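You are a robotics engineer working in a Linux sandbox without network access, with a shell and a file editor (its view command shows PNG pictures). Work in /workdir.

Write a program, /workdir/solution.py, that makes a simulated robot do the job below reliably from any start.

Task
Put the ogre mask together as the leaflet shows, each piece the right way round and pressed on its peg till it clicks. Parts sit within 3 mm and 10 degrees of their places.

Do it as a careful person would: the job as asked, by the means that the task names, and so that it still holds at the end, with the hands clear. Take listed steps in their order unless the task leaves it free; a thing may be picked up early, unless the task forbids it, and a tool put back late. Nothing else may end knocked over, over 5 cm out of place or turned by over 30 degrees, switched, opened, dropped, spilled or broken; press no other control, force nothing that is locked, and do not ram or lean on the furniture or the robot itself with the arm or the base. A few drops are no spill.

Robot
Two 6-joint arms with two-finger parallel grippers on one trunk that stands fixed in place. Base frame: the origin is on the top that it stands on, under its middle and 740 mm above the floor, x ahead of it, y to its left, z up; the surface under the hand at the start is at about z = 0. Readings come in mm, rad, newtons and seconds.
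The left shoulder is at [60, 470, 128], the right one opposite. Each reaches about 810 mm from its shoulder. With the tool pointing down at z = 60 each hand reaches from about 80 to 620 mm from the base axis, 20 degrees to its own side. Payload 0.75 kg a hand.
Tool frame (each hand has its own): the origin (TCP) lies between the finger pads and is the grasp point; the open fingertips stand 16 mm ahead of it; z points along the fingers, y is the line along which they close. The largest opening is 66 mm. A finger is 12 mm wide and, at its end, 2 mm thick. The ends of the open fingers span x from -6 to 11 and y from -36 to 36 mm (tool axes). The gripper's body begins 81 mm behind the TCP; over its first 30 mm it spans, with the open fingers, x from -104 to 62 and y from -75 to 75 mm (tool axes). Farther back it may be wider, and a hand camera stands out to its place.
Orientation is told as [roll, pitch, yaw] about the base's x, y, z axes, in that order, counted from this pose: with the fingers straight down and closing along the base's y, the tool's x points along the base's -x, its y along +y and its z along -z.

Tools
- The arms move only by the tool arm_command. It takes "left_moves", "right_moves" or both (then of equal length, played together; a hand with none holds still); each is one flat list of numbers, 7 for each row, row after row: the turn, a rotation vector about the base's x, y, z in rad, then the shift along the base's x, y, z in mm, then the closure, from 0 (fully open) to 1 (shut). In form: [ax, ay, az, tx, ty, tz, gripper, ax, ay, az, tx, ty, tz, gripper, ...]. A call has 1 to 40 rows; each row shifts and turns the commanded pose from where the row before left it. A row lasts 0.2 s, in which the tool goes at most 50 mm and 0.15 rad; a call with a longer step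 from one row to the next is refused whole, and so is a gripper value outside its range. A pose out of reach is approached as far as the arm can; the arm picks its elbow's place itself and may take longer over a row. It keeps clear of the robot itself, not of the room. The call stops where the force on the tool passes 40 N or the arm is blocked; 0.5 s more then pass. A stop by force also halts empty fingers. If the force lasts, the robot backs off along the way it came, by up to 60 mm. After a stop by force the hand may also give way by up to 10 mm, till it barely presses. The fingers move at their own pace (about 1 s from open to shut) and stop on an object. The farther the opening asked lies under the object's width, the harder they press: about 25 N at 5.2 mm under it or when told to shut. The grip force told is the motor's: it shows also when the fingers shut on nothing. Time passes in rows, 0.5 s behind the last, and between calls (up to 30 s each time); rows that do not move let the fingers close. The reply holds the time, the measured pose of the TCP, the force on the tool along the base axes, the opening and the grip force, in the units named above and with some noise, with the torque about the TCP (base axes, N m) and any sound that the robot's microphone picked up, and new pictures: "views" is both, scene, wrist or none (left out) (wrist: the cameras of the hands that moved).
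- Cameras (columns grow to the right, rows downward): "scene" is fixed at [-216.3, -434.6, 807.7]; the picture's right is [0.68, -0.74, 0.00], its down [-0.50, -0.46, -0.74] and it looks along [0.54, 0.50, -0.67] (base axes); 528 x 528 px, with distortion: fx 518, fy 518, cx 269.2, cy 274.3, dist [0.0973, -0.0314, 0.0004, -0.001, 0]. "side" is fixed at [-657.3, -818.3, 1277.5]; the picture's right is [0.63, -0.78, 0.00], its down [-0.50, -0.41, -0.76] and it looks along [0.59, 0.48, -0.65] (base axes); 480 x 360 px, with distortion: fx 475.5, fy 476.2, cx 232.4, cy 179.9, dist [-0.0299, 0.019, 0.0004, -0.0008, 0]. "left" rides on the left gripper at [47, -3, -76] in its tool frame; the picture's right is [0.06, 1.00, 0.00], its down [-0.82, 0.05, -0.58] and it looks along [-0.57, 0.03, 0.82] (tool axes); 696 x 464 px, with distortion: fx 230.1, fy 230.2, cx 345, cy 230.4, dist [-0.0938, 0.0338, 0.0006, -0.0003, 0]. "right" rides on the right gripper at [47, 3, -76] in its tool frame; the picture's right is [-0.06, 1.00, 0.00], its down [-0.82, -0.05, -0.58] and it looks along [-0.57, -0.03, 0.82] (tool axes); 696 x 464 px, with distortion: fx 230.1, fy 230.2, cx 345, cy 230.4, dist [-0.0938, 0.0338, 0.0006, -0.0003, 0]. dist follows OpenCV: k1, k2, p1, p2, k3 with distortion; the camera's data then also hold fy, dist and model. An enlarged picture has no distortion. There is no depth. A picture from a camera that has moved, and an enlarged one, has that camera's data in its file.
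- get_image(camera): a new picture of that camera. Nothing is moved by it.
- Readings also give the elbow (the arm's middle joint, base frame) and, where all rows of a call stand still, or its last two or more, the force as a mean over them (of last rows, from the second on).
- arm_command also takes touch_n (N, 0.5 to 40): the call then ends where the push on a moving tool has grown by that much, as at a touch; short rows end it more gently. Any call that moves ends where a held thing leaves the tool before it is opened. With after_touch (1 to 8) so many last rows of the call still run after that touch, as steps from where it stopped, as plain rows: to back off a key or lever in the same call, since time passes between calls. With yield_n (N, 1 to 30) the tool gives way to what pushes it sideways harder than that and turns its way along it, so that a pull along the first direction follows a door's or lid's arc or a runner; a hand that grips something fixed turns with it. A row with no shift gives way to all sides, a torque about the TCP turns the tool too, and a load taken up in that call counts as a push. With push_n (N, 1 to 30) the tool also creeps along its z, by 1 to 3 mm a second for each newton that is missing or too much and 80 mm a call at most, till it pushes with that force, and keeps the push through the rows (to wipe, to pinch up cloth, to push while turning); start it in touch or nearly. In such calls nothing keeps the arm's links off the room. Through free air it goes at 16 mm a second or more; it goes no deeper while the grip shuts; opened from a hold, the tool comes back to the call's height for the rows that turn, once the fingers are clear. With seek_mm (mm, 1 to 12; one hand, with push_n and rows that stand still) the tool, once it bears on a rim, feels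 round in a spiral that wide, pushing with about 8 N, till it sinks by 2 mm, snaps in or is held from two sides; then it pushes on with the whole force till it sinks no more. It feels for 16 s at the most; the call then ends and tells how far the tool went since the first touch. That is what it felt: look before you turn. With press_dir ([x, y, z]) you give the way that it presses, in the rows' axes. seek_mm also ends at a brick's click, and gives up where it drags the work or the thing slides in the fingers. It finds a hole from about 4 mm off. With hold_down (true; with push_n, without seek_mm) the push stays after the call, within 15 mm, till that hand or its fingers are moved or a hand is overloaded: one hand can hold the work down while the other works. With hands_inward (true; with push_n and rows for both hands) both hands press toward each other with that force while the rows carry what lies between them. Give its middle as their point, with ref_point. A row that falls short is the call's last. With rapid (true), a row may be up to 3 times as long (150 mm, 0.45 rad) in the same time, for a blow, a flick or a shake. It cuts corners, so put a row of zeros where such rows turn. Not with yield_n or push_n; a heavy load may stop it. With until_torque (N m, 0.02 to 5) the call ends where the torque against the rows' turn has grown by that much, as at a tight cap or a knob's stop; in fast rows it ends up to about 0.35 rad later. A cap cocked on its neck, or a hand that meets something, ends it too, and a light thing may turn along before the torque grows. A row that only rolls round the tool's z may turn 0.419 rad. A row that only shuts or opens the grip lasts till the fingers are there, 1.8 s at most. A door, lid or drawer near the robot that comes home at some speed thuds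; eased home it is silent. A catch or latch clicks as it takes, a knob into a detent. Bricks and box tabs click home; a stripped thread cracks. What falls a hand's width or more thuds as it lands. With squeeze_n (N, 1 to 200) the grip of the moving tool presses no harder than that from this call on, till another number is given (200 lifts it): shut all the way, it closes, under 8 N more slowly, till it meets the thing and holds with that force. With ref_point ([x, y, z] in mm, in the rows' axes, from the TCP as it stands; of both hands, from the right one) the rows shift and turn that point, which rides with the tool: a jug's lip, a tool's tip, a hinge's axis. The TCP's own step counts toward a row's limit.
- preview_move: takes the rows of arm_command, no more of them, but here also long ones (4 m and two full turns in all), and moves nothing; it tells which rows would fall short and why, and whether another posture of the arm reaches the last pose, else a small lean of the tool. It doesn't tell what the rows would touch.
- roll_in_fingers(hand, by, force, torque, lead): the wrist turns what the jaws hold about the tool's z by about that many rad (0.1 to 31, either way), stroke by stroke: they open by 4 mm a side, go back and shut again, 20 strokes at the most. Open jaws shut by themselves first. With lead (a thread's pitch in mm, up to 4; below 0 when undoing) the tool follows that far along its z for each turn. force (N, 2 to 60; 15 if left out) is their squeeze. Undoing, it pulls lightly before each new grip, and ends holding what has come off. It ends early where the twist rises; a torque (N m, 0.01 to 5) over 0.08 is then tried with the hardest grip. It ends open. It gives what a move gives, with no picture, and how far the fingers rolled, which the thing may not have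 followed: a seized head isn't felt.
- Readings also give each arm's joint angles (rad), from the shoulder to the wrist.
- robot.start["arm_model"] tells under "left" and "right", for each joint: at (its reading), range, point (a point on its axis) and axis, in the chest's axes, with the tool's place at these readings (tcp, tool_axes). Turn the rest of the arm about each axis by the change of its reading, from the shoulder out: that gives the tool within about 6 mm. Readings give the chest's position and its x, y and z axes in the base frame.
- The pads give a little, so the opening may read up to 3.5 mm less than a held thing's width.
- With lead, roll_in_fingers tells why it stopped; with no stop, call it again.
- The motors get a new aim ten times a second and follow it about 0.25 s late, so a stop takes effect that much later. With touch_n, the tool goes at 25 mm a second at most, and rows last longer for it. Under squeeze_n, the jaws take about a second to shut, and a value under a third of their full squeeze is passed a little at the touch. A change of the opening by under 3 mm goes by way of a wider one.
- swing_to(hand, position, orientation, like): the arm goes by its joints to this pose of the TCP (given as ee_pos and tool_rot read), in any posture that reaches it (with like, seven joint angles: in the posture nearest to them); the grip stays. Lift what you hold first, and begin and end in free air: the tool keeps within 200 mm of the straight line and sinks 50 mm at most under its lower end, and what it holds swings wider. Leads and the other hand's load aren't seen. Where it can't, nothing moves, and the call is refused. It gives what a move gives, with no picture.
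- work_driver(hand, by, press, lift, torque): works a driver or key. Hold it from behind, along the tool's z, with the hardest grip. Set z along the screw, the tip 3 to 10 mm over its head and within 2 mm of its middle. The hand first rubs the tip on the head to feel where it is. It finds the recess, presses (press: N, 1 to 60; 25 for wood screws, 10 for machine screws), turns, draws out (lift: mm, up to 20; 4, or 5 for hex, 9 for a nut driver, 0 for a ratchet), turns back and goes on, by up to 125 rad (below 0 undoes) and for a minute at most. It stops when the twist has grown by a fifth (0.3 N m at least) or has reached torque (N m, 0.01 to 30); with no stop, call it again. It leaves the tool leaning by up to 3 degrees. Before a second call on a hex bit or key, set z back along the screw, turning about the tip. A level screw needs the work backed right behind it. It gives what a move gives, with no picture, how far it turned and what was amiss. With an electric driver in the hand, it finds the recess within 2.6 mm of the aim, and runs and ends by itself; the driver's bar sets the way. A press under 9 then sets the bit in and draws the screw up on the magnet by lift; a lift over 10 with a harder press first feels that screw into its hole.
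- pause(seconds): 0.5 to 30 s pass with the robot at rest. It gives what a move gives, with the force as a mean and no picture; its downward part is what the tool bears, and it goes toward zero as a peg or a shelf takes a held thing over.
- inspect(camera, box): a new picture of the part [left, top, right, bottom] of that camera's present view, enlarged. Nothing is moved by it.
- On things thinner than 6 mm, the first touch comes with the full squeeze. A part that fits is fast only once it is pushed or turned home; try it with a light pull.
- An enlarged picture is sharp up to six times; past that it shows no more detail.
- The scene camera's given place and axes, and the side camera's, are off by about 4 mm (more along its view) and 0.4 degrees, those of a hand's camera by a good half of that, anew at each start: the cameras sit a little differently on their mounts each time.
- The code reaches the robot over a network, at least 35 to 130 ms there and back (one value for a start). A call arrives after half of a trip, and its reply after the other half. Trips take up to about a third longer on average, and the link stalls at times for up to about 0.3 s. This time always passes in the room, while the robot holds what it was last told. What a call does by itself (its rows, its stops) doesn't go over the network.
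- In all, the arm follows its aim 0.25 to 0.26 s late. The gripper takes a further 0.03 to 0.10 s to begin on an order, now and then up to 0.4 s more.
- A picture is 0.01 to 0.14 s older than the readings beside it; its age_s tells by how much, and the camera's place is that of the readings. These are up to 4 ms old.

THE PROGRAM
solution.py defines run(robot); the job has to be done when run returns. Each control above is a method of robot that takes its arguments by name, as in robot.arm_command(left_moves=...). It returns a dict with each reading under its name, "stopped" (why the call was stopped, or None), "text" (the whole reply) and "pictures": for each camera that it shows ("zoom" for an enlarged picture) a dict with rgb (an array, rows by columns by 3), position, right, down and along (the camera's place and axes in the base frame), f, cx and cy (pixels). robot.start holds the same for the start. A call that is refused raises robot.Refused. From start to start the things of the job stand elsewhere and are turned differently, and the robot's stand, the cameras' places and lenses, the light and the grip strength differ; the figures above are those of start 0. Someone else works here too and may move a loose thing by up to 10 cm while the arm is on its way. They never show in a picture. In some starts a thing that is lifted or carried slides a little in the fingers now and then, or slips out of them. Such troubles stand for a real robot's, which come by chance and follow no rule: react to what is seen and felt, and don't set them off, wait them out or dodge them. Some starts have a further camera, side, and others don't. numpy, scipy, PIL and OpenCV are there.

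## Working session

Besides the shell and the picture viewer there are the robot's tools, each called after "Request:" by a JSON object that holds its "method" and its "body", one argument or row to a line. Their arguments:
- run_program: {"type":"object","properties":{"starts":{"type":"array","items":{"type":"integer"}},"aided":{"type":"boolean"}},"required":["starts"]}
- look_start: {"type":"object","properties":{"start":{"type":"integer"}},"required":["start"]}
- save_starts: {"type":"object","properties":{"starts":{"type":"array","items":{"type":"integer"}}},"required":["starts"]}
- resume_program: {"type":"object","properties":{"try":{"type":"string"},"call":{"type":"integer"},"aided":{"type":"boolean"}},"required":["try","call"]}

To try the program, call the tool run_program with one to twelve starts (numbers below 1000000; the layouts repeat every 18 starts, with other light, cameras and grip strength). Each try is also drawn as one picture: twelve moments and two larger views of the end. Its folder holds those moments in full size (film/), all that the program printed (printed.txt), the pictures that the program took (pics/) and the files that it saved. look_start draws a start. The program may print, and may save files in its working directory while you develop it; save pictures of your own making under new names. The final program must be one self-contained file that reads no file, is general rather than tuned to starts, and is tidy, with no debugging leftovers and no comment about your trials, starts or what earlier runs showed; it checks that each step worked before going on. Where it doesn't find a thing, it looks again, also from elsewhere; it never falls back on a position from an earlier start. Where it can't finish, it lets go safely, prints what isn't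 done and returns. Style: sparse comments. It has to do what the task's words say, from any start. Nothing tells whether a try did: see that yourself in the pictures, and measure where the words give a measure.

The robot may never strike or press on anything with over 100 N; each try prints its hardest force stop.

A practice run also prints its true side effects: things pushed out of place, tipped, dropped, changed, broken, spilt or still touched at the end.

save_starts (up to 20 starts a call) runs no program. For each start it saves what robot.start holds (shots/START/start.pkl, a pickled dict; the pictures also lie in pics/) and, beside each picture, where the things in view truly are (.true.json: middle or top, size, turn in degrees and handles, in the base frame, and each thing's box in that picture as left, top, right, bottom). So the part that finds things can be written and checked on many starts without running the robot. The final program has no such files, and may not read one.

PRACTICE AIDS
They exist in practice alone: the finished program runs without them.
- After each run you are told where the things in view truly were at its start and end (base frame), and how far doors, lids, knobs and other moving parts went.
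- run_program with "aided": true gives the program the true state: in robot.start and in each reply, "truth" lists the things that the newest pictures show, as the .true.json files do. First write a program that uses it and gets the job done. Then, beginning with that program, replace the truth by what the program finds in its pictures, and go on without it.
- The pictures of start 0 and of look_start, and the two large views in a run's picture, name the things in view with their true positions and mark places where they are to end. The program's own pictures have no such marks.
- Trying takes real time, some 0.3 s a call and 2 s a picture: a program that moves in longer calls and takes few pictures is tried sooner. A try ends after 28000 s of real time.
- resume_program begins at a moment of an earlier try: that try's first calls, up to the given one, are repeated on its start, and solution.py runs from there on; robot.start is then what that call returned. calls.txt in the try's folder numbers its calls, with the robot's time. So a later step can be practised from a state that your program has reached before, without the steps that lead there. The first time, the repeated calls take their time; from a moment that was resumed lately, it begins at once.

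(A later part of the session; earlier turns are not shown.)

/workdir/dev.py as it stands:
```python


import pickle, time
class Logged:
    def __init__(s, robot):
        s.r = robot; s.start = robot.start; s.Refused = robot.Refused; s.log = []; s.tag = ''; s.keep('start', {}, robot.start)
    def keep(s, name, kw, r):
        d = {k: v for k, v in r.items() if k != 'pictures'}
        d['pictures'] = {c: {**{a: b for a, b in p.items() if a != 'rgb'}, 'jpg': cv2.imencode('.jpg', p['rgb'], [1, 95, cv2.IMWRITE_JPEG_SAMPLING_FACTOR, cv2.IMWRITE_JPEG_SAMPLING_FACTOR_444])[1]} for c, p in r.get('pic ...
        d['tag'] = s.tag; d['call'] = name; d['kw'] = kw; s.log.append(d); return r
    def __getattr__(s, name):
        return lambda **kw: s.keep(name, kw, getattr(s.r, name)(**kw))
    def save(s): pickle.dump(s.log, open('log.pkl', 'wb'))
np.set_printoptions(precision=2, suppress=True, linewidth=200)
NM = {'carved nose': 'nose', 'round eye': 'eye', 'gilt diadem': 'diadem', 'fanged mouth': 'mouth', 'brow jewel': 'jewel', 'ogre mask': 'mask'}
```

View /workdir/v/a.png

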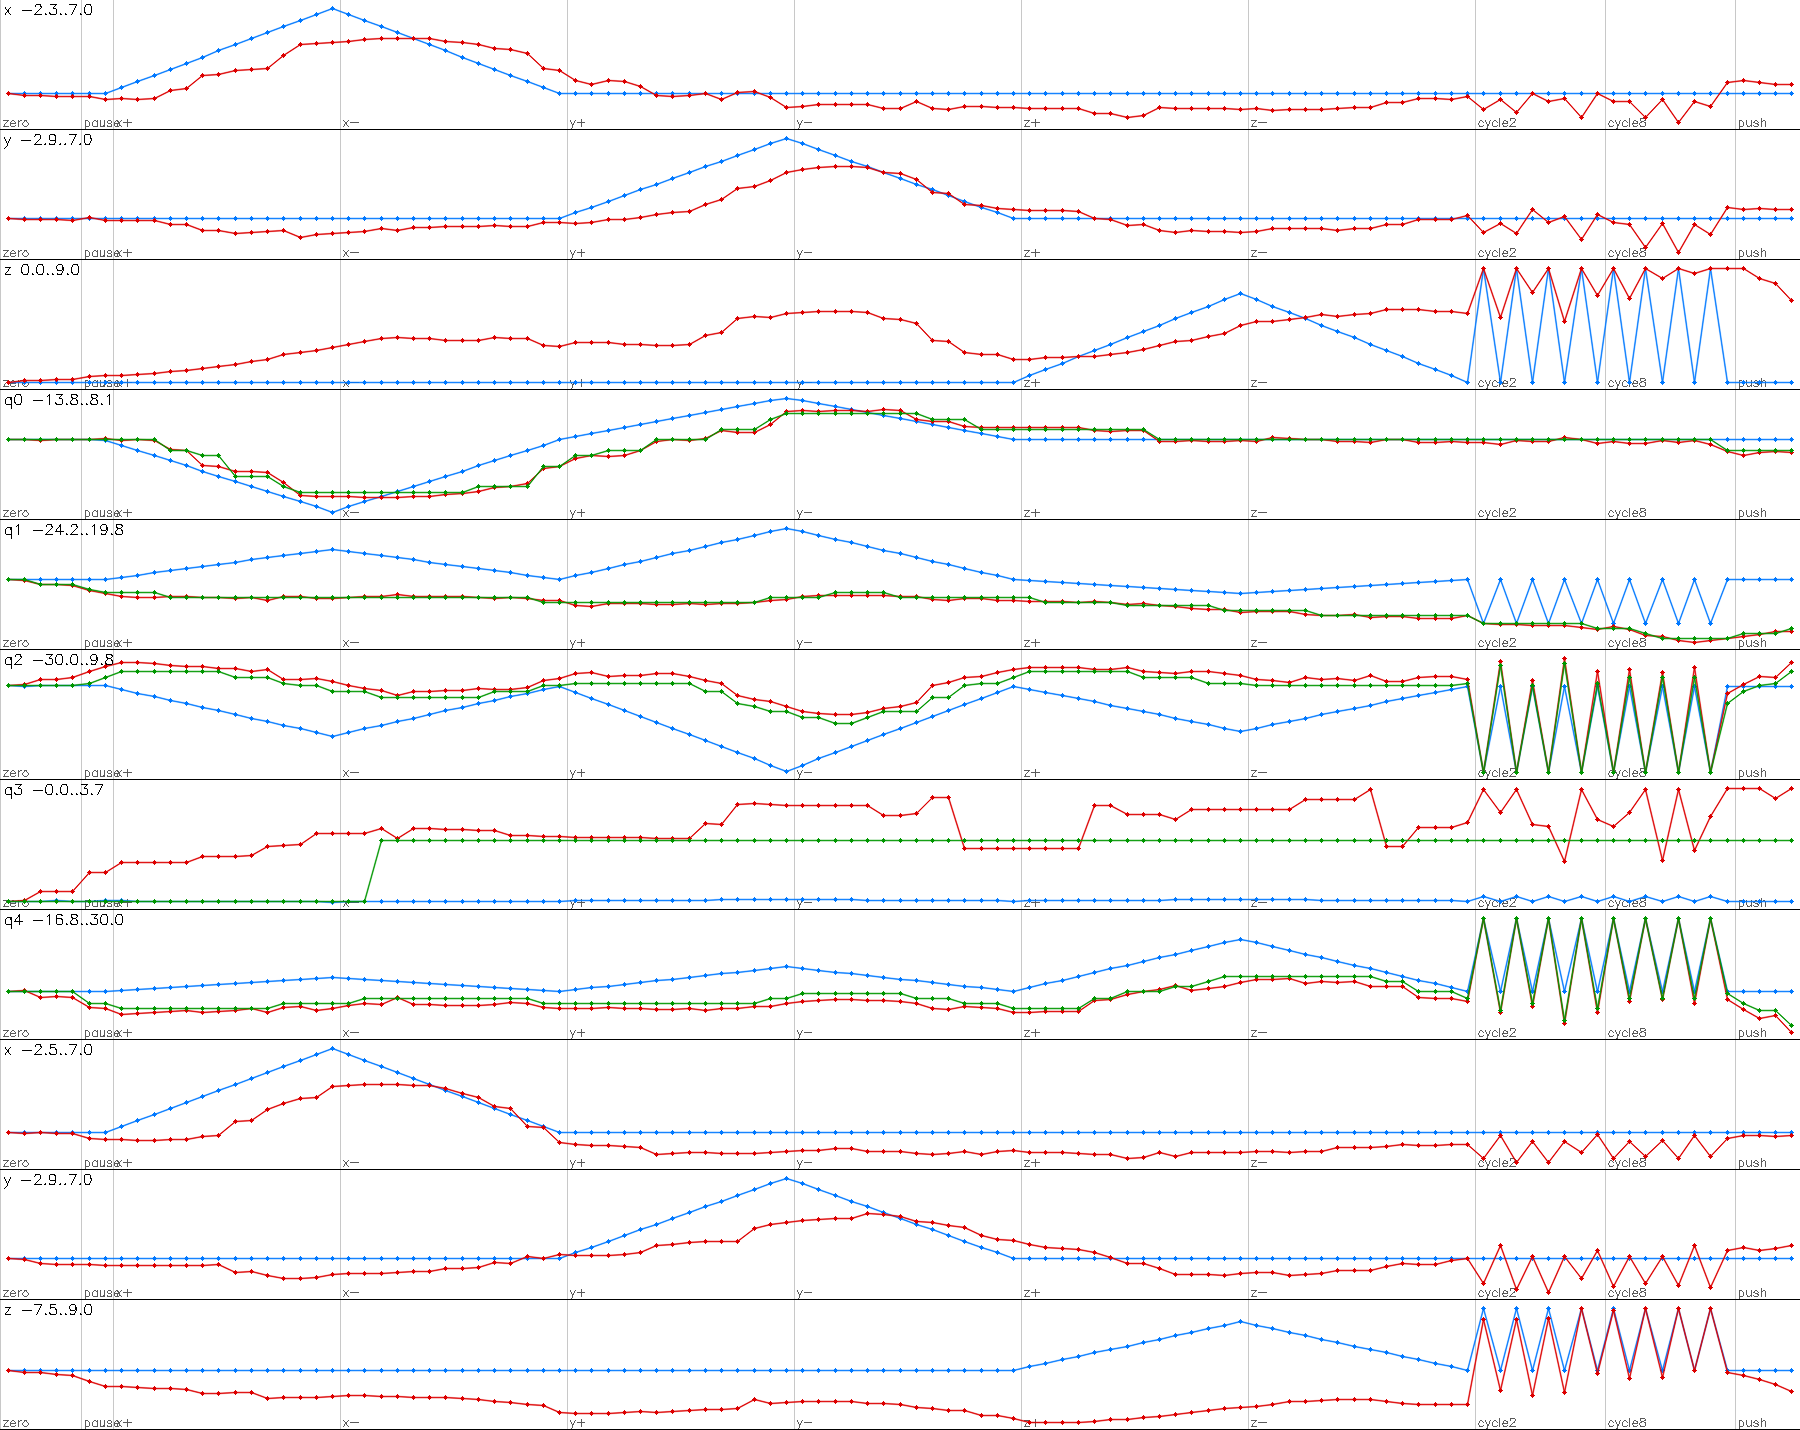

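```bash
cd /workdir && ls && wc -l src/*.py && cat mk.sh build.sh
```

```text
build.sh
c_parts_old.txt
cal0.pkl
cal13.pkl
common.py
dbg.py
dev.py
dev2.py
e1.py
e2.py
e3.py
e4.py
e5.py
e6.py
e7.py
e8.py
e9.py
fits6.pkl
half.npy
k1.py
k2.py
k3.py
k4.py
k5.py
k6.py
k7.py
k8.py
lst.py
mk.sh
pics
plot.py
poses0.pkl
poses1.pkl
poses2.pkl
poses3.pkl
runs
s1.py
s2.py
s3.py
s4.py
s5.py
s6.py
s7.py
s8.py
seg.pkl
sfm.py
sh.py
shots
solution.py
src
start0
t1.py
t2.py
t3.py
t4.py
t5.py
t6.py
t7.py
tops.pkl
u1.py
u2.py
u3.py
u4.py
u5.py
u6.py
under.pkl
under2.pkl
v
vis.py
x1.py
   64 src/a_head.py
  145 src/b_models.py
   60 src/c_parts.py
  317 src/d_vision.py
  127 src/e_arm.py
  158 src/f_belief.py
  871 total
cd /workdir; cat src/[a-y]_*.py > vis.py; cat src/[a-y]_*.py dev.py dev2.py $1 > solution.py
cd /workdir; cat src/[a-y]_*.py > vis.py
```

```bash
cd /workdir && cat src/a_head.py src/b_models.py && cut -c1-200 src/c_parts.py
```

```text
"""Puts the ogre mask together in the leaflet's order.

The arm's readings are off by some millimetres and degrees, so every grasp and every
fit is steered by the hand cameras: drawn models of the mask and of each piece are
fitted to the pictures. Lengths are in mm; poses are 4 x 4 matrices.
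"""
import cv2
import numpy as np
from scipy.linalg import block_diag
from scipy.spatial.transform import Rotation


def pose(shift=(0, 0, 0), turn=(0, 0, 0)):
    m = np.eye(4)
    m[:3, :3] = cv2.Rodrigues(np.array(turn, float))[0]
    m[:3, 3] = shift
    return m


def flat(x, y, z, yaw=0.0):
    return pose((x, y, z), (0, 0, yaw))


def inv(m):
    return np.linalg.inv(m)


def carry(m, points):
    return np.asarray(points, float) @ m[:3, :3].T + m[:3, 3]


def turn_of(m):
    return Rotation.from_matrix(m[:3, :3]).as_rotvec()


def twist(m):
    return np.r_[m[:3, 3], turn_of(m)]


def gap(a, b):
    """The shift and turn, about the fixed axes, that lead from one pose to another."""
    return np.r_[b[:3, 3] - a[:3, 3], turn_of(b @ inv(a))]


def yaw_of(m):
    return np.arctan2(m[1, 0] - m[0, 1], m[0, 0] + m[1, 1])


def tilt_of(m):
    return np.arccos(np.clip(m[2, 2], -1, 1))


def wrap(angle):
    return (angle + np.pi) % (2 * np.pi) - np.pi


def norm(v):
    return np.linalg.norm(v, axis=-1)


def unit(v):
    return v / np.maximum(norm(v), 1e-9)[..., None]


# ---------------------------------------------------------------- models

WOOD, PALE, RED, BLACK = (160, 135, 90), (205, 175, 120), (190, 55, 45), (50, 44, 40)
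GOLD, WHITE, GREEN, BLUE = (205, 150, 45), (225, 215, 190), (55, 100, 48), (42, 68, 130)
ORANGE, PINK, BROWN = (225, 90, 48), (235, 135, 140), (70, 46, 34)


def path(*numbers):
    return np.array(numbers, float).reshape(-1, 2)


def whole(half):
    """The closed outline of which this is the right half, from the top down."""
    return np.vstack([half, half[-2:0:-1] * (-1, 1)])


def oval(x, y, a, b=None, n=32):
    t = (np.arange(n) + 0.5) * 2 * np.pi / n
    return np.c_[x + a * np.sin(t), y + (b or a) * np.cos(t)]


def oblong(x, y, a, b):
    return path(a, b, a, -b, -a, -b, -a, b) + (x, y)


def spiral(x, y, start, outer, inner, sweep):
    t = np.linspace(0, 1, 60)
    angle, radius = np.radians(start + sweep * t), outer + (inner - outer) * t
    return np.c_[x + radius * np.cos(angle), y + radius * np.sin(angle)]


def leaf(x0, y0, x1, y1, width):
    along = np.array([x1 - x0, y1 - y0])
    half = whole(path(0, 1, 0.8, 0.63, 1, 0.44, 1, 0.34, 0.77, 0.2, 0, 0))
    return (x0, y0) + half[:, 1:] * along + half[:, :1] * width * unit(along[::-1] * (1, -1))


def resample(line, step, closed):
    """Points at even steps along a line, with their left-hand normals."""
    line = np.vstack([line, line[:1]]) if closed else line
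    run = np.r_[0, np.cumsum(norm(np.diff(line, axis=0)))]
    count = max(2, int(round(run[-1] / step)))
    at = lambda s: np.c_[np.interp(s, run, line[:, 0]), np.interp(s, run, line[:, 1])]
    s = (np.arange(count) + 0.5) * run[-1] / count
    return at(s), unit(at(s + 0.2) - at(s - 0.2))[:, ::-1] * (-1, 1)


def lookup(image, uv):
    """Bilinear values of an image at points (..., 2); 0 outside it."""
    grid = uv.reshape(-1, uv.shape[-2], 2).astype(np.float32)
    values = cv2.remap(image, grid, None, cv2.INTER_LINEAR)
    return values.reshape(uv.shape[:-1] + image.shape[2:])


def fill(image, uv, colour, line=cv2.LINE_8):
    cv2.fillPoly(image, [np.round(np.clip(uv, -1e5, 1e5) * 16).astype(np.int32)], colour, line, 4)


class Model:
    """An upright body with a rounded, painted top. Marks are (colour, line, width),
    filled where the width is 0, and are painted on both sides of the y axis."""
    SCALE = 8

    def __init__(self, colour, outline, wall, top, rounding, marks=(), ridge=None):
        self.colour, self.outline, self.marks = colour, outline, marks
        self.wall, self.top, self.rounding, self.ridge = wall, top, rounding, ridge
        self.radius = norm(outline).max()
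        self.rim, self.outward = resample(outline, 1.2, True)
        self.span = int(self.radius) + 10
        size = 2 * self.span * self.SCALE + 1
        inside = np.zeros((size, size), np.uint8)
        fill(inside, self.texel(outline), 1)
        self.depth = np.maximum(cv2.distanceTransform(inside, cv2.DIST_L2, 5) - 1, 0) / self.SCALE
        texture = np.full((size, size, 3), colour, np.uint8)
        edges = []
        for paint, line, width in marks:
            for side in (1, -1) if abs(line[:, 0].min() + line[:, 0].max()) > 0.1 else (1,):
                uv = self.texel(line * (side, 1))
                if width:
                    cv2.polylines(texture, [np.round(uv * 16).astype(np.int32)], False, paint,
                                  max(1, round(width * self.SCALE) - 1), cv2.LINE_AA, 4)
                else:
                    fill(texture, uv, paint)
                edges.append(np.hstack(resample(line * (side, 1), 1.5, not width)))
        self.edges = np.vstack(edges) if edges else np.zeros((0, 4))
        self.texture = texture
        self.blurred = {}

    def texel(self, xy):
        return (xy + self.span) * self.SCALE

    def height(self, xy):
        slope = 1 if self.ridge is None else np.interp(xy[..., 1], *self.ridge.T)
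        inset = np.minimum(lookup(self.depth, self.texel(xy)) / self.rounding, 1)
        return slope * (self.wall + (self.top - self.wall) * np.sqrt(1 - (1 - inset) ** 2))

    def surface(self, xy):
        return np.concatenate([xy, self.height(xy)[..., None]], -1)

    def paint(self, xy, blur):
        if blur not in self.blurred:
            self.blurred[blur] = cv2.GaussianBlur(self.texture, (0, 0), blur * self.SCALE)
        return lookup(self.blurred[blur], self.texel(xy)).astype(np.float32)

    def rings(self):
        """The body as level rings of points, from its foot up."""
        insets = self.rounding * np.array([0, 0.03, 0.08, 0.15, 0.25, 0.4, 0.6, 0.85])
        xy = self.rim - insets[:, None, None] * self.outward
        stray = lookup(self.depth, self.texel(xy)) < 0.4 * insets[:, None] - 0.1
        upper = self.surface(np.where(stray[..., None], self.rim, xy))
        return np.concatenate([[np.c_[self.rim, np.zeros(len(self.rim))]], upper])


class Mask(Model):
    """The blank. Its origin is the foot of the nose's peg; y runs to the forehead."""

    def __init__(self, outline, ear, skin, marks):
        grounds = [(RED, ear, 0), (BLACK, outline, 0)]
        super().__init__(WOOD, outline, 0, 0, 1, grounds + [(RED, skin, 0)] + marks)
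        rounded = lookup(self.depth, self.texel(self.edges[None, :, :2]))[0] < 5
        on_ear = (abs(self.edges[:, 0]) > 78) & (abs(self.edges[:, 0]) < 103) & (abs(self.edges[:, 1] - 8) < 8)
        self.edges = self.edges[~rounded | on_ear]

    def height(self, xy):
        return np.where(abs(xy[..., 0]) > 76, EAR_LEVEL, 0.0)


FACE_Z, EAR_LEVEL, PEG_HEIGHT = 30.0, -15.6, 8.0
FLAT_PEGS = [(0, 0, 0), (0, 87.9, 0), (0, -38, 0), (0, -72.1, 0), (36, 57, 0), (89.8, 8, EAR_LEVEL)]
EYE_PEG = (34.1, 26, 0)
JEWEL_PEG = (0, 3, 15)

MASK = Mask(
    whole(path(0, 109, 40, 106, 55, 101, 67, 88, 74, 50, 75, 10, 72, -30, 62, -65, 46, -89, 24, -104, 0, -107)),
    path(89, 50, 103, 44, 109, 28, 109, -8, 103, -25, 89, -31, 75, -25, 71, 10, 75, 44),
    whole(path(0, 72.2, 30.4, 71.8, 46.5, 67.9, 58, 59.9, 65.9, 46.6, 68.4, 29, 75.4, 19.1, 72.4, -29.2, 62.9, -38.1,
               56.7, -54.6, 48.2, -68.4, 36.1, -81.3, 22.7, -88.6, 0, -90.5)),
    [(PALE, oblong(x, y, 11.2, 6.15), 0) for x, y, _ in FLAT_PEGS]
    + [(PALE, oval(*EYE_PEG[:2], 10), 0), (GOLD, oval(0, 62.05, 3.6), 0),
       (BLACK, spiral(46, -8.15, 114, 12.47, 1.53, 601), 0.9),
       (BLACK, path(7.9, 51.9, 4.5, 45.6, 3.2, 41.4, 2.1, 36.1), 0.9),
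       (BLACK, path(22.6, 7.7, 27.9, 6, 33.5, 5.3, 39.7, 6.5, 52, 11.9), 0.9)]
    + [(PALE, spiral(x, y, a, 4.55, 0.5, 610), 0.7) for x, y, a in [
        (59.9, 67.85, -156), (66.9, 49.9, -123), (56.85, -62.7, 17), (46.8, -76.9, 170), (36, -87.9, -101),
        (21.9, -96, 180), (7.95, -97.9, 101)]])


def painted_leaf(colour, x0, y0, x1, y1, width, rim):
    tip = unit(np.array([x1 - x0, y1 - y0])) * rim
    return [(BLACK, leaf(x0, y0, x1, y1, width), 0),
            (colour, leaf(*(x0, y0) + 1.5 * tip, *(x1, y1) - 2.6 * tip, width - rim), 0)]


# Each piece has its origin at the mouth of its socket and lies as on the mask.
PIECES = {
    'nose': Model(
        ORANGE, whole(path(0, 28.4, 5.7, 28.3, 7.1, 27.6, 8.5, 25.9, 9.7, 22.6, 10.4, 18.2, 10.7, 13.2, 11.5, 8.1,
                           12.9, 3.6, 14.7, 0.8, 17.6, -1.5, 19.9, -4.2, 21.3, -8, 21.5, -11.4, 20.7, -14.9,
                           18.3, -18.5, 14.5, -21.1, 9.5, -22.9, 4.4, -23.6, 0, -23.7)),
        21, 30, 8,
        [(BLACK, spiral(12, -12, 57, 6, 0.7, 612), 0.9),
         (BLACK, path(-6, 13, 0, 15, 6, 13), 0.65), (BLACK, path(-6, 8, 0, 10, 6, 8), 0.65)],
        ridge=path(-12, 1, 0, 0.9, 12, 0.75, 29, 0.56)),
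    'eye': Model(WHITE, oval(0, 0, 15, n=48), 7.8, 19, 15, [(GOLD, oval(0, 0, 7.55), 0), (BLACK, oval(0, 0, 4.95), 0)]),
    'diadem': Model(
        GOLD, whole(path(0, 31.9, 7.2, 25.3, 15.1, 18.7, 19.7, 15.9, 24.3, 14.8, 27.5, 15.1, 31.5, 15.6, 34.4, 14.9,
                         37.1, 12.8, 40.7, 9.7, 44.6, 8, 49.2, 7.8, 52.2, 6.3, 54.8, 2.3, 56.4, -2.9, 57, -8.2,
                         56.1, -11.6, 54.1, -12.7, 0, -13)),
        12.4, 15, 5,
        painted_leaf(RED, 0, 12.2, 0, 25.9, 3.5, 0.45) + painted_leaf(RED, 15.9, -5, 19.2, 11.4, 4.1, 0.5)
        + painted_leaf(GREEN, 26.9, -4.9, 31.7, 9.4, 3.7, 0.45) + painted_leaf(RED, 37.9, -4.7, 43.9, 7.1, 3.2, 0.45)
        + [(BLACK, path(-53, -7, 53, -7), 0.5)] + [(WHITE, oval(x, -9.7, 1.6, n=12), 0) for x in range(0, 51, 5)]),
    'eyebrow': Model(
        BLACK, whole(path(0, 9.5, 6, 9.2, 12.9, 7.8, 18.5, 5.3, 22.5, 1.6, 24.8, -2.5, 25.5, -6.2, 24.8, -8.7,
                          22.2, -9.5, 17.2, -8.5, 9.7, -6.7, 4.7, -6.1, 0, -6)),
        11.7, 15, 4.6,
        [(WHITE, path(3 + 3 * i, 4.85 - 0.6 * i, 1.2 + 3 * i, -3.9 - 0.37 * i), 0.45) for i in range(7)]),
    'mouth': Model(
        PINK, whole(path(0, 11.7, 15.3, 11.3, 22, 11.8, 27, 13.1, 30.7, 14.5, 32.7, 14.6, 34.8, 13.3, 36.4, 10.3,
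                         36.9, 7, 36.3, 2.4, 34, -2.9, 30, -7.6, 24.7, -11.5, 18.7, -13.7, 12.7, -14.6, 0, -14.8)),
        12.6, 15, 5,
        [(BLACK, whole(path(0, 3.9, 4, 6.1, 13.3, 6.7, 25, 6.7, 31.3, 13.8, 29.1, -0.7, 26.2, -6.4, 21.5, -7.4,
                            20, -5.8, 16.1, -7.2, 4, -7.6, 0, -5.7)), 0),
         (WHITE, path(30.3, 11.8, 28.2, -0.5, 25.7, -5.6, 21.8, -6.6, 20.9, -4.7, 22.1, -0.5, 25.5, 6), 0)]
        + [(WHITE, whole(path(0, 5.1, 1.5, 5.1, 2.8, 2.3, 2.8, -2.3, 1.5, -5.1, 0, -5.1)) + (x, 0), 0)
           for x in (3.15, 9.45, 15.75)]),
    'moustache': Model(
        BROWN, whole(path(0, 8.4, 5, 8.7, 13.7, 9.2, 21, 8.7, 28.3, 7, 34.3, 5.5, 38.3, 5, 42.3, 5.5, 46, 7.5,
                          49.3, 10.8, 51.3, 12.3, 52.7, 11.6, 53.8, 7.8, 53.3, 3.8, 51, -0.7, 46.3, -6, 40.3, -9.7,
                          33, -11.7, 23, -12.4, 15.7, -12, 9, -10.7, 4.3, -9.5, 0, -9.2)),
        11.5, 15, 6.5,
        [(GOLD, path(*line, 50, 7.7), 0.6) for line in [
            (1.7, 7, 15.7, 5.5, 25.7, 3.2, 32.3, 2, 36.3, 1.7, 41, 2.5, 45, 4.5),
            (1.7, 2.9, 16.3, 1.5, 26.3, 0, 33, -0.6, 38.3, -0.2, 43, 2.1),
            (1.7, -1.2, 16.3, -2.5, 26.3, -3.3, 32.3, -3.4, 37.7, -2.2, 42.3, 0.8),
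            (1.7, -5.2, 17.7, -6.8, 26.3, -6.7, 33, -5.8, 37.7, -3.5, 43, 0.6)]]),
    'ear ornament': Model(
        GREEN, whole(path(0, 36, 5, 29.1, 9, 22.4, 11.5, 16.1, 12.6, 9.7, 12.9, 0, 12.6, -9.7, 11.5, -16.1,
                          9, -22.4, 5, -29.1, 0, -36)),
        17.2, 20, 6,
        painted_leaf(GOLD, 0, 7.7, 0, 32.3, 5.95, 0.65) + painted_leaf(GOLD, 0, -7.7, 0, -32.3, 5.95, 0.65)
        + [(BLACK, oval(0, 0, 7.4), 0), (GOLD, oval(0, 0, 6.85), 0), (RED, oval(0, 0, 3.6), 0)]),
    'jewel': Model(BLUE, oval(0, 0, 10, n=48), 7.3, 16, 10),
}
```

```bash
cd /workdir && cat src/d_vision.py
```

```text
# ---------------------------------------------------------------- vision

class View:
    """One picture; `read` is its camera's pose by the arm's readings."""

    def __init__(self, picture):
        self.rgb = np.asarray(picture['rgb'], np.float32)
        self.f, self.fy = picture['f'], picture.get('fy', picture['f'])
        self.centre = np.array([picture['cx'], picture['cy']])
        self.dist = picture.get('dist', np.zeros(5))
        axes = np.array([picture['right'], picture['down'], picture['along']]).T
        self.read = pose(picture['position'], Rotation.from_matrix(axes).as_rotvec())
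        self.size = np.array(self.rgb.shape[1::-1])
        self.blurs = {}

    def blurred(self, pixels):
        level = round(3 * np.log2(max(pixels, 0.4)))
        if level not in self.blurs:
            self.blurs[level] = cv2.GaussianBlur(self.rgb, (0, 0), 2 ** (level / 3))
        return self.blurs[level]

    def pixel(self, points):
        """Where points given in the camera's frame show."""
        xy = np.clip(points[..., :2] / np.maximum(points[..., 2:], 1e-3), -3, 3)
        x, y = xy[..., 0], xy[..., 1]
        r2 = x * x + y * y
        k1, k2, p1, p2 = self.dist[:4]
        gain = 1 + k1 * r2 + k2 * r2 * r2
        u = x * gain + 2 * p1 * x * y + p2 * (r2 + 2 * x * x)
        v = y * gain + p1 * (r2 + 2 * y * y) + 2 * p2 * x * y
        return np.stack([u * self.f, v * self.fy], -1) + self.centre

    def shows(self, uv, margin=1):
        return ((uv >= margin) & (uv <= self.size - 1 - margin)).all(-1)

    def blank(self):
        return np.zeros(self.rgb.shape[:2], np.uint8)

    def cover(self, image, points):
        """Marks the convex hull of points given in the camera's frame."""
        points = points[points[:, 2] > 5]
        if len(points) > 2:
            fill(image, cv2.convexHull(self.pixel(points).astype(np.float32))[:, 0], 255)

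    def cover_piece(self, image, model, place):
        rings = self.pixel(carry(place, model.rings()))
        for ring in [rings[0] + (rings[1] - rings[0]) * t for t in np.linspace(0, 1, 8)] + list(rings[2:]):
            fill(image, ring, 255)

    def rectify(self, plane, xs, ys):
        """The picture on a grid of a plane whose pose in the camera's frame is given."""
        x, y = np.meshgrid(xs, ys)
        uv = self.pixel(carry(plane, np.dstack([x, y, 0 * x])))
        return lookup(self.rgb, uv), uv


def silhouette(model, view, place):
    """The points of a body that bound its image, and the ways outward from them."""
    rings = model.rings()
    eye = inv(place)[:3, 3]
    tangent = np.c_[model.outward[:, ::-1] * (-1, 1), np.zeros(len(model.rim))]
    outward = unit(np.cross(tangent, eye - rings[1]))
    points = rings[np.argmax((rings * outward).sum(-1), 0), np.arange(len(model.rim))]
    body = view.blank()
    view.cover_piece(body, model, place)
    free = lookup(body, view.pixel(carry(place, points + 1.0 * outward))[None])[0] < 128
    return points[free], outward[free]


def scan(view, place, lines, hidden, step):
    """The picture's colours along lines of the model, and which lines are in full view."""
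    seen = carry(place, lines)
    uv = view.pixel(seen)
    core = uv[:, lines.shape[1] // 2 - 4:lines.shape[1] // 2 + 5]
    clear = view.shows(core).all(1) & (lookup(hidden, core).max(1) == 0)
    blur = 0.6 * step * view.f / max(np.median(seen[..., 2]), 20)
    return lookup(view.blurred(blur), np.clip(uv, 0, view.size - 1)), clear


def peak(score, curve, quality):
    """Where along each line the score is best, refined on `curve`, and the quality there."""
    reach = score.shape[1] // 2
    best = (score * (1 - 0.3 * np.linspace(-1, 1, 2 * reach + 1) ** 2)).argmax(1)
    rows, inner = np.arange(len(score)), np.clip(best, 1, 2 * reach - 1)
    a, b, c = (curve[rows, inner + i] for i in (-1, 0, 1))
    shift = inner - reach + np.clip(0.5 * (a - c) / np.minimum(a - 2 * b + c, -1e-6), -1, 1)
    return shift, np.where(best == inner, np.clip(quality[rows, best], 0, 1), 0)


def find_marks(model, view, place, hidden, step, reach):
    """Looks for the painted edges along their normals. Gives the model's points, their
    normals, how far along these they were seen, and how well they matched."""
    offsets = np.arange(-5 - reach, 6 + reach)[:, None] * step
    xy = model.edges[:, None, :2] + offsets[reach:-reach] * model.edges[:, None, 2:]
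    wanted = model.paint(xy, 0.8 * step)
    wanted -= wanted.mean(1, keepdims=True)
    contrast = norm(wanted.reshape(len(wanted), -1))
    core = model.surface(xy)
    normals = (core[:, 7] - core[:, 3]) / (4 * step)
    normals[:, 2] = np.clip(normals[:, 2], -1, 1)
    values, clear = scan(view, place, core[:, 5, None] + offsets * normals[:, None], hidden, step)
    windows = np.lib.stride_tricks.sliding_window_view(values, 11, 1)
    windows = windows - windows.mean(-1, keepdims=True)
    product = np.einsum('nscw,nwc->ns', windows, wanted) / (contrast[:, None] + 1)
    match = product / np.sqrt((windows ** 2).sum((-1, -2)) + 150)
    shift, quality = peak(product * abs(match), product, (match - 0.45) / 0.3)
    return np.c_[core[:, 5], normals, shift * step, quality][clear & (contrast > 25)]


def find_outline(model, view, place, hidden, step, reach):
    """The same for the silhouette, which is where the body's hue ends."""
    points, outward = silhouette(model, view, place)
    offsets = np.arange(-3 - reach, 4 + reach)[:, None] * step
    values, clear = scan(view, place, points[:, None] + offsets * outward[:, None], hidden, step)
    hue = tone(values, 0.85)
    own = tone(model.colour, 0.85)
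    inner = hue[clear, :reach + 2].reshape(-1, 3)
    inner = inner[norm(inner - own) < 0.3]
    if len(inner) > 10:
        own = np.median(inner, 0)
    windows = np.lib.stride_tricks.sliding_window_view(norm(hue - own), 7, 1)
    inside, outside = windows[..., :3] @ (0.25, 0.35, 0.4), windows[..., 4:] @ (0.4, 0.35, 0.25)
    clean = (outside - inside) / (outside + inside + 0.06)
    shift, quality = peak((outside - inside) * abs(clean), outside - inside, (clean - 0.1) / 0.2)
    return np.c_[points, outward, shift * step, quality][clear]


def find_fingers(width, view, place, hidden, step, reach):
    """The same for the edges of the open fingers, which are darker than the table."""
    points, outward = [], []
    for side in (1, -1):
        corners = np.array([(-7.5, 10.4, 15), (-4.9, 2, 0), (-4.9, 0, 0), (4.9, 0, 0), (7.5, 0, 15)])
        corners = (corners + (0, width / 2, 0)) * (1, side, 1)
        for a, b in zip(corners, corners[1:]):
            along = a + (b - a) * np.linspace(0.15, 0.85, int(norm(b - a)))[:, None]
            points.append(along)
            outward.append(unit(np.cross(b - a, inv(place)[:3, 3] - along)) * side)
    points, outward = np.vstack(points), np.vstack(outward)
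    offsets = np.arange(-2 - reach, 3 + reach)[:, None] * step
    values, clear = scan(view, place, points[:, None] + offsets * outward[:, None], hidden, step)
    windows = np.lib.stride_tricks.sliding_window_view(values[..., 0], 5, 1)
    rise = windows @ (-1, -1, 0, 1, 1)
    clean = rise / (windows.sum(-1) + 20)
    shift, quality = peak(rise * abs(clean), rise, (clean - 0.1) / 0.1)
    return np.c_[points, outward, shift * step, quality][clear]


def find_edges(model, view, group, seat, hidden, step, reach):
    """Edge points in the group's frame, the planes through the camera in which they
    were seen, and their quality. A number for a model means the fingers, opened so far."""
    place = group @ seat
    if isinstance(model, Model):
        ways = [find_marks] * bool(model.marks) + [find_outline] * (model is not MASK)
    else:
        ways = [find_fingers]
    found = np.vstack([way(model, view, place, hidden, step, reach) for way in ways])
    points, normals = found[:, :3], found[:, 3:6]
    seen = carry(place, points + found[:, 6:7] * normals)
    up = (0, 0, 1) if isinstance(model, Model) else inv(place)[:3, 3] - points
    planes = unit(np.cross(seen, np.cross(normals, up) @ place[:3, :3].T))
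    return np.c_[carry(seat, points), planes, found[:, 7]]


class Fit:
    """A model's pose in the camera's frame (`place`), the share of its visible edges
    that agree with it, and how firmly the picture fixes it (`firmness`, 6 x 6)."""

    def __init__(self, place, share=0.0, count=0, firmness=None):
        self.place, self.share, self.count = place, share, count
        self.firmness = np.zeros((6, 6)) if firmness is None else firmness


def fit_bodies(bodies, view, guess, slack, steps):
    """Refines the pose of a rigid group of (model, its pose in the group, hidden pixels).
    `slack` is how far the guess may be off along and about the group's axes."""
    stiffness = np.diag(1 / np.array(slack, float) ** 2)
    place = guess
    for step, reach in steps:
        found = np.vstack([find_edges(model, view, place, seat, hidden, step, reach) for model, seat, hidden in bodies])
        if len(found) < 8:
            return Fit(guess)
        points, planes, quality = found[:, :3], found[:, 3:6], found[:, 6]
        for tolerance in np.array([4, 3, 2, 1.5, 1, 1]) * step:
            across = planes @ place[:3, :3]
            error = (carry(place, points) * planes).sum(1)
            slope = np.hstack([across, np.cross(points, across)])
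            weight = quality / (1 + (error / tolerance) ** 2) ** 2 / (3 * step) ** 2
            firmness = slope.T @ (slope * weight[:, None])
            pull = slope.T @ (weight * error) + stiffness @ twist(inv(guess) @ place)
            change = -np.linalg.solve(firmness + stiffness, pull)
            place = place @ pose(change[:3], change[3:])
    agree = quality * (abs(error) < 1.5 * step)
    return Fit(place, agree.mean(), agree.sum(), firmness)


def fit_model(model, view, guess, hidden, slack, steps):
    return fit_bodies([(model, np.eye(4), hidden)], view, guess, slack, steps)


class Plan:
    """A picture laid flat on a level plane, in colours scaled to those of the models.
    `eye` is the camera's pose; `box` is (x0, x1, y0, y1); `cell` is the grid's step."""

    def __init__(self, view, eye, hidden, box, z, cell):
        self.eye, self.z, self.cell = eye, z, cell
        self.corner = np.array([box[0], box[2]], float)
        xs, ys = np.arange(box[0], box[1], cell / 2), np.arange(box[2], box[3], cell / 2)
        rgb, uv = view.rectify(inv(eye) @ flat(-cell / 4, -cell / 4, z), xs, ys)
        size = len(xs) // 2, len(ys) // 2
        shrink = lambda image: cv2.resize(image[:2 * size[1], :2 * size[0]], size, interpolation=cv2.INTER_AREA)
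        self.known = shrink((view.shows(uv) & (lookup(hidden, uv) == 0)).astype(np.float32)) > 0.99
        rgb = shrink(rgb) + 1
        ratio = np.log(rgb / wood_colour(view, hidden))
        light = ratio.mean(-1)
        wood = (self.known & (norm(ratio - light[..., None]) < 0.13) & (abs(light) < 0.7)).astype(np.float32)
        spread = lambda image: cv2.GaussianBlur(image, (0, 0), 20 / cell)
        local = np.exp(spread(ratio * wood[..., None]) / (spread(wood) + 0.01)[..., None])
        self.rgb = (np.exp(ratio) / local * WOOD).astype(np.float32)
        self.wood = wood > 0
        self.excess = np.where(self.known[..., None], tone(self.rgb) - tone(WOOD), 0).astype(np.float32)

    def picture_of(self, model, at, yaw):
        """How a model standing at `at` would differ from the bare table, and its outskirts."""
        n = int((model.radius + 12) / self.cell)
        grid = np.dstack(np.meshgrid(*[np.arange(-n, n + 1.0) * self.cell] * 2))
        lean = (at - self.eye[:2, 3]) / (self.eye[2, 3] - self.z)
        back = flat(0, 0, 0, yaw)[:2, :2]
        image = np.zeros(grid.shape[:2] + (3,), np.float32) + tone(WOOD)
        if model is MASK:
            return tone(MASK.paint(grid @ back, 1.0) + 0.0) - tone(WOOD), norm(grid) < model.radius + 5
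        body = np.zeros(grid.shape[:2], bool)
        for z in np.linspace(0, (model.wall + model.top) / 2, 5):
            xy = (grid - lean * (z - self.z)) @ back
            inside = lookup(model.depth, model.texel(xy)) > 0
            image[inside] = tone(0.7 * np.array(model.colour))
            body |= inside
        image[inside] = tone(model.paint(xy, 0.5 * self.cell))[inside]
        outskirts = cv2.distanceTransform(np.uint8(~body), cv2.DIST_L2, 3) * self.cell < 6
        return cv2.GaussianBlur(image, (0, 0), 0.6) - tone(WOOD), outskirts

    def match(self, model, at, reach, yaws):
        """The best (score, x, y, yaw) near `at`; the score is the share of the picture explained."""
        n = int((model.radius + 12) / self.cell)
        k = int(reach / self.cell)
        centre = np.round((at - self.corner) / self.cell)
        patch = cv2.warpAffine(self.excess, np.c_[np.eye(2), n + k - centre], (2 * (n + k) + 1,) * 2)
        power = (patch ** 2).sum(-1)
        best = (-1.0, *at, 0.0)
        for yaw in yaws:
            image, outskirts = self.picture_of(model, at, yaw)
            image = np.float32(image * outskirts[..., None])
            shared = cv2.matchTemplate(patch, image, cv2.TM_CCORR)
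            own = (image ** 2).sum()
            there = cv2.matchTemplate(power, np.float32(outskirts), cv2.TM_CCORR)
            gain = np.clip(shared / own, 0.75, 1.3)
            _, score, _, spot = cv2.minMaxLoc((2 * gain * shared - gain ** 2 * own) / np.maximum(there, 0.3 * own))
            if score > best[0]:
                best = (score, *(self.corner + (centre + spot - k) * self.cell), yaw)
        return best

    def spots(self, model, most):
        """Places where the model's colour stands out from its surroundings."""
        colour = tone(model.colour) - tone(WOOD)
        near = np.exp(-((self.excess - colour) ** 2).sum(-1) / (0.5 * colour @ colour))
        size = max(5.0, 0.7 * model.depth.max()) / self.cell
        value = cv2.GaussianBlur(near, (0, 0), size) - cv2.GaussianBlur(near, (0, 0), 2.5 * size)
        found = []
        while len(found) < most:
            _, peak, _, spot = cv2.minMaxLoc(value)
            if peak < 0.04:
                break
            found.append(self.corner + np.array(spot) * self.cell)
            cv2.circle(value, spot, int(max(20, 0.6 * model.radius) / self.cell), 0, -1)
        return found


def tone(rgb, discount=0.6):
    """Colour on a scale in which shade counts for less than hue."""
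    value = np.log(np.asarray(rgb, np.float32) + 50 * (1.1 - discount))
    return value - discount * value.mean(-1, keepdims=True)


def wood_colour(view, hidden):
    """The table's colour: the commonest tan in the picture."""
    rgb = view.rgb[::4, ::4][hidden[::4, ::4] == 0] + 1
    warmth, tint = np.log(rgb[:, 0] / rgb[:, 2]), np.log(rgb[:, 1] ** 2 / rgb[:, 0] / rgb[:, 2])
    tan = rgb[(warmth > 0.2) & (warmth < 1) & (tint > 0.07) & (tint < 0.5) & (rgb[:, 1] > 55)]
    return np.median(tan, 0) if len(tan) > 50 else np.array(WOOD, float)


def turns_of(name):
    """The angle after which a piece looks the same; 0 for a round one."""
    return {'eye': 0, 'jewel': 0, 'ear ornament': np.pi}.get(name, 2 * np.pi)


def find_pieces(plan, name, most=4):
    """The (score, x, y, yaw) of likely pieces of one kind, the best first."""
    model, found = PIECES[name], []
    for spot in plan.spots(model, most):
        _, x, y, yaw = plan.match(model, spot, 0.6 * model.radius + 4, np.arange(0, turns_of(name) or 0.1, np.pi / 12))
        yaws = [yaw + d + flip for d in np.linspace(-0.13, 0.13, 5) for flip in (0, np.pi)] if turns_of(name) else [0]
        found.append(plan.match(model, np.array([x, y]), 10, yaws))
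    found.sort(reverse=True)
    return [f for i, f in enumerate(found) if all(np.hypot(f[1] - g[1], f[2] - g[2]) > 22 for g in found[:i])]


def finger_cover(view, grip, width):
    """The pixels that the fingers may hide; `grip` is the grip's pose in the camera's frame."""
    hidden = view.blank()
    for side in (1, -1):
        for section in ([(-5.4, 5.4, 0, 2.3), (-14, 14, 50, 33)], [(-12, 30, 42, 90), (-12, 30, 72, 90)]):
            corners = [(x, side * (width / 2 + y), z) for x0, x1, z, thick in section
                       for x in (x0, x1) for y in (-0.3, thick)]
            view.cover(hidden, carry(grip, corners))
    return hidden
```

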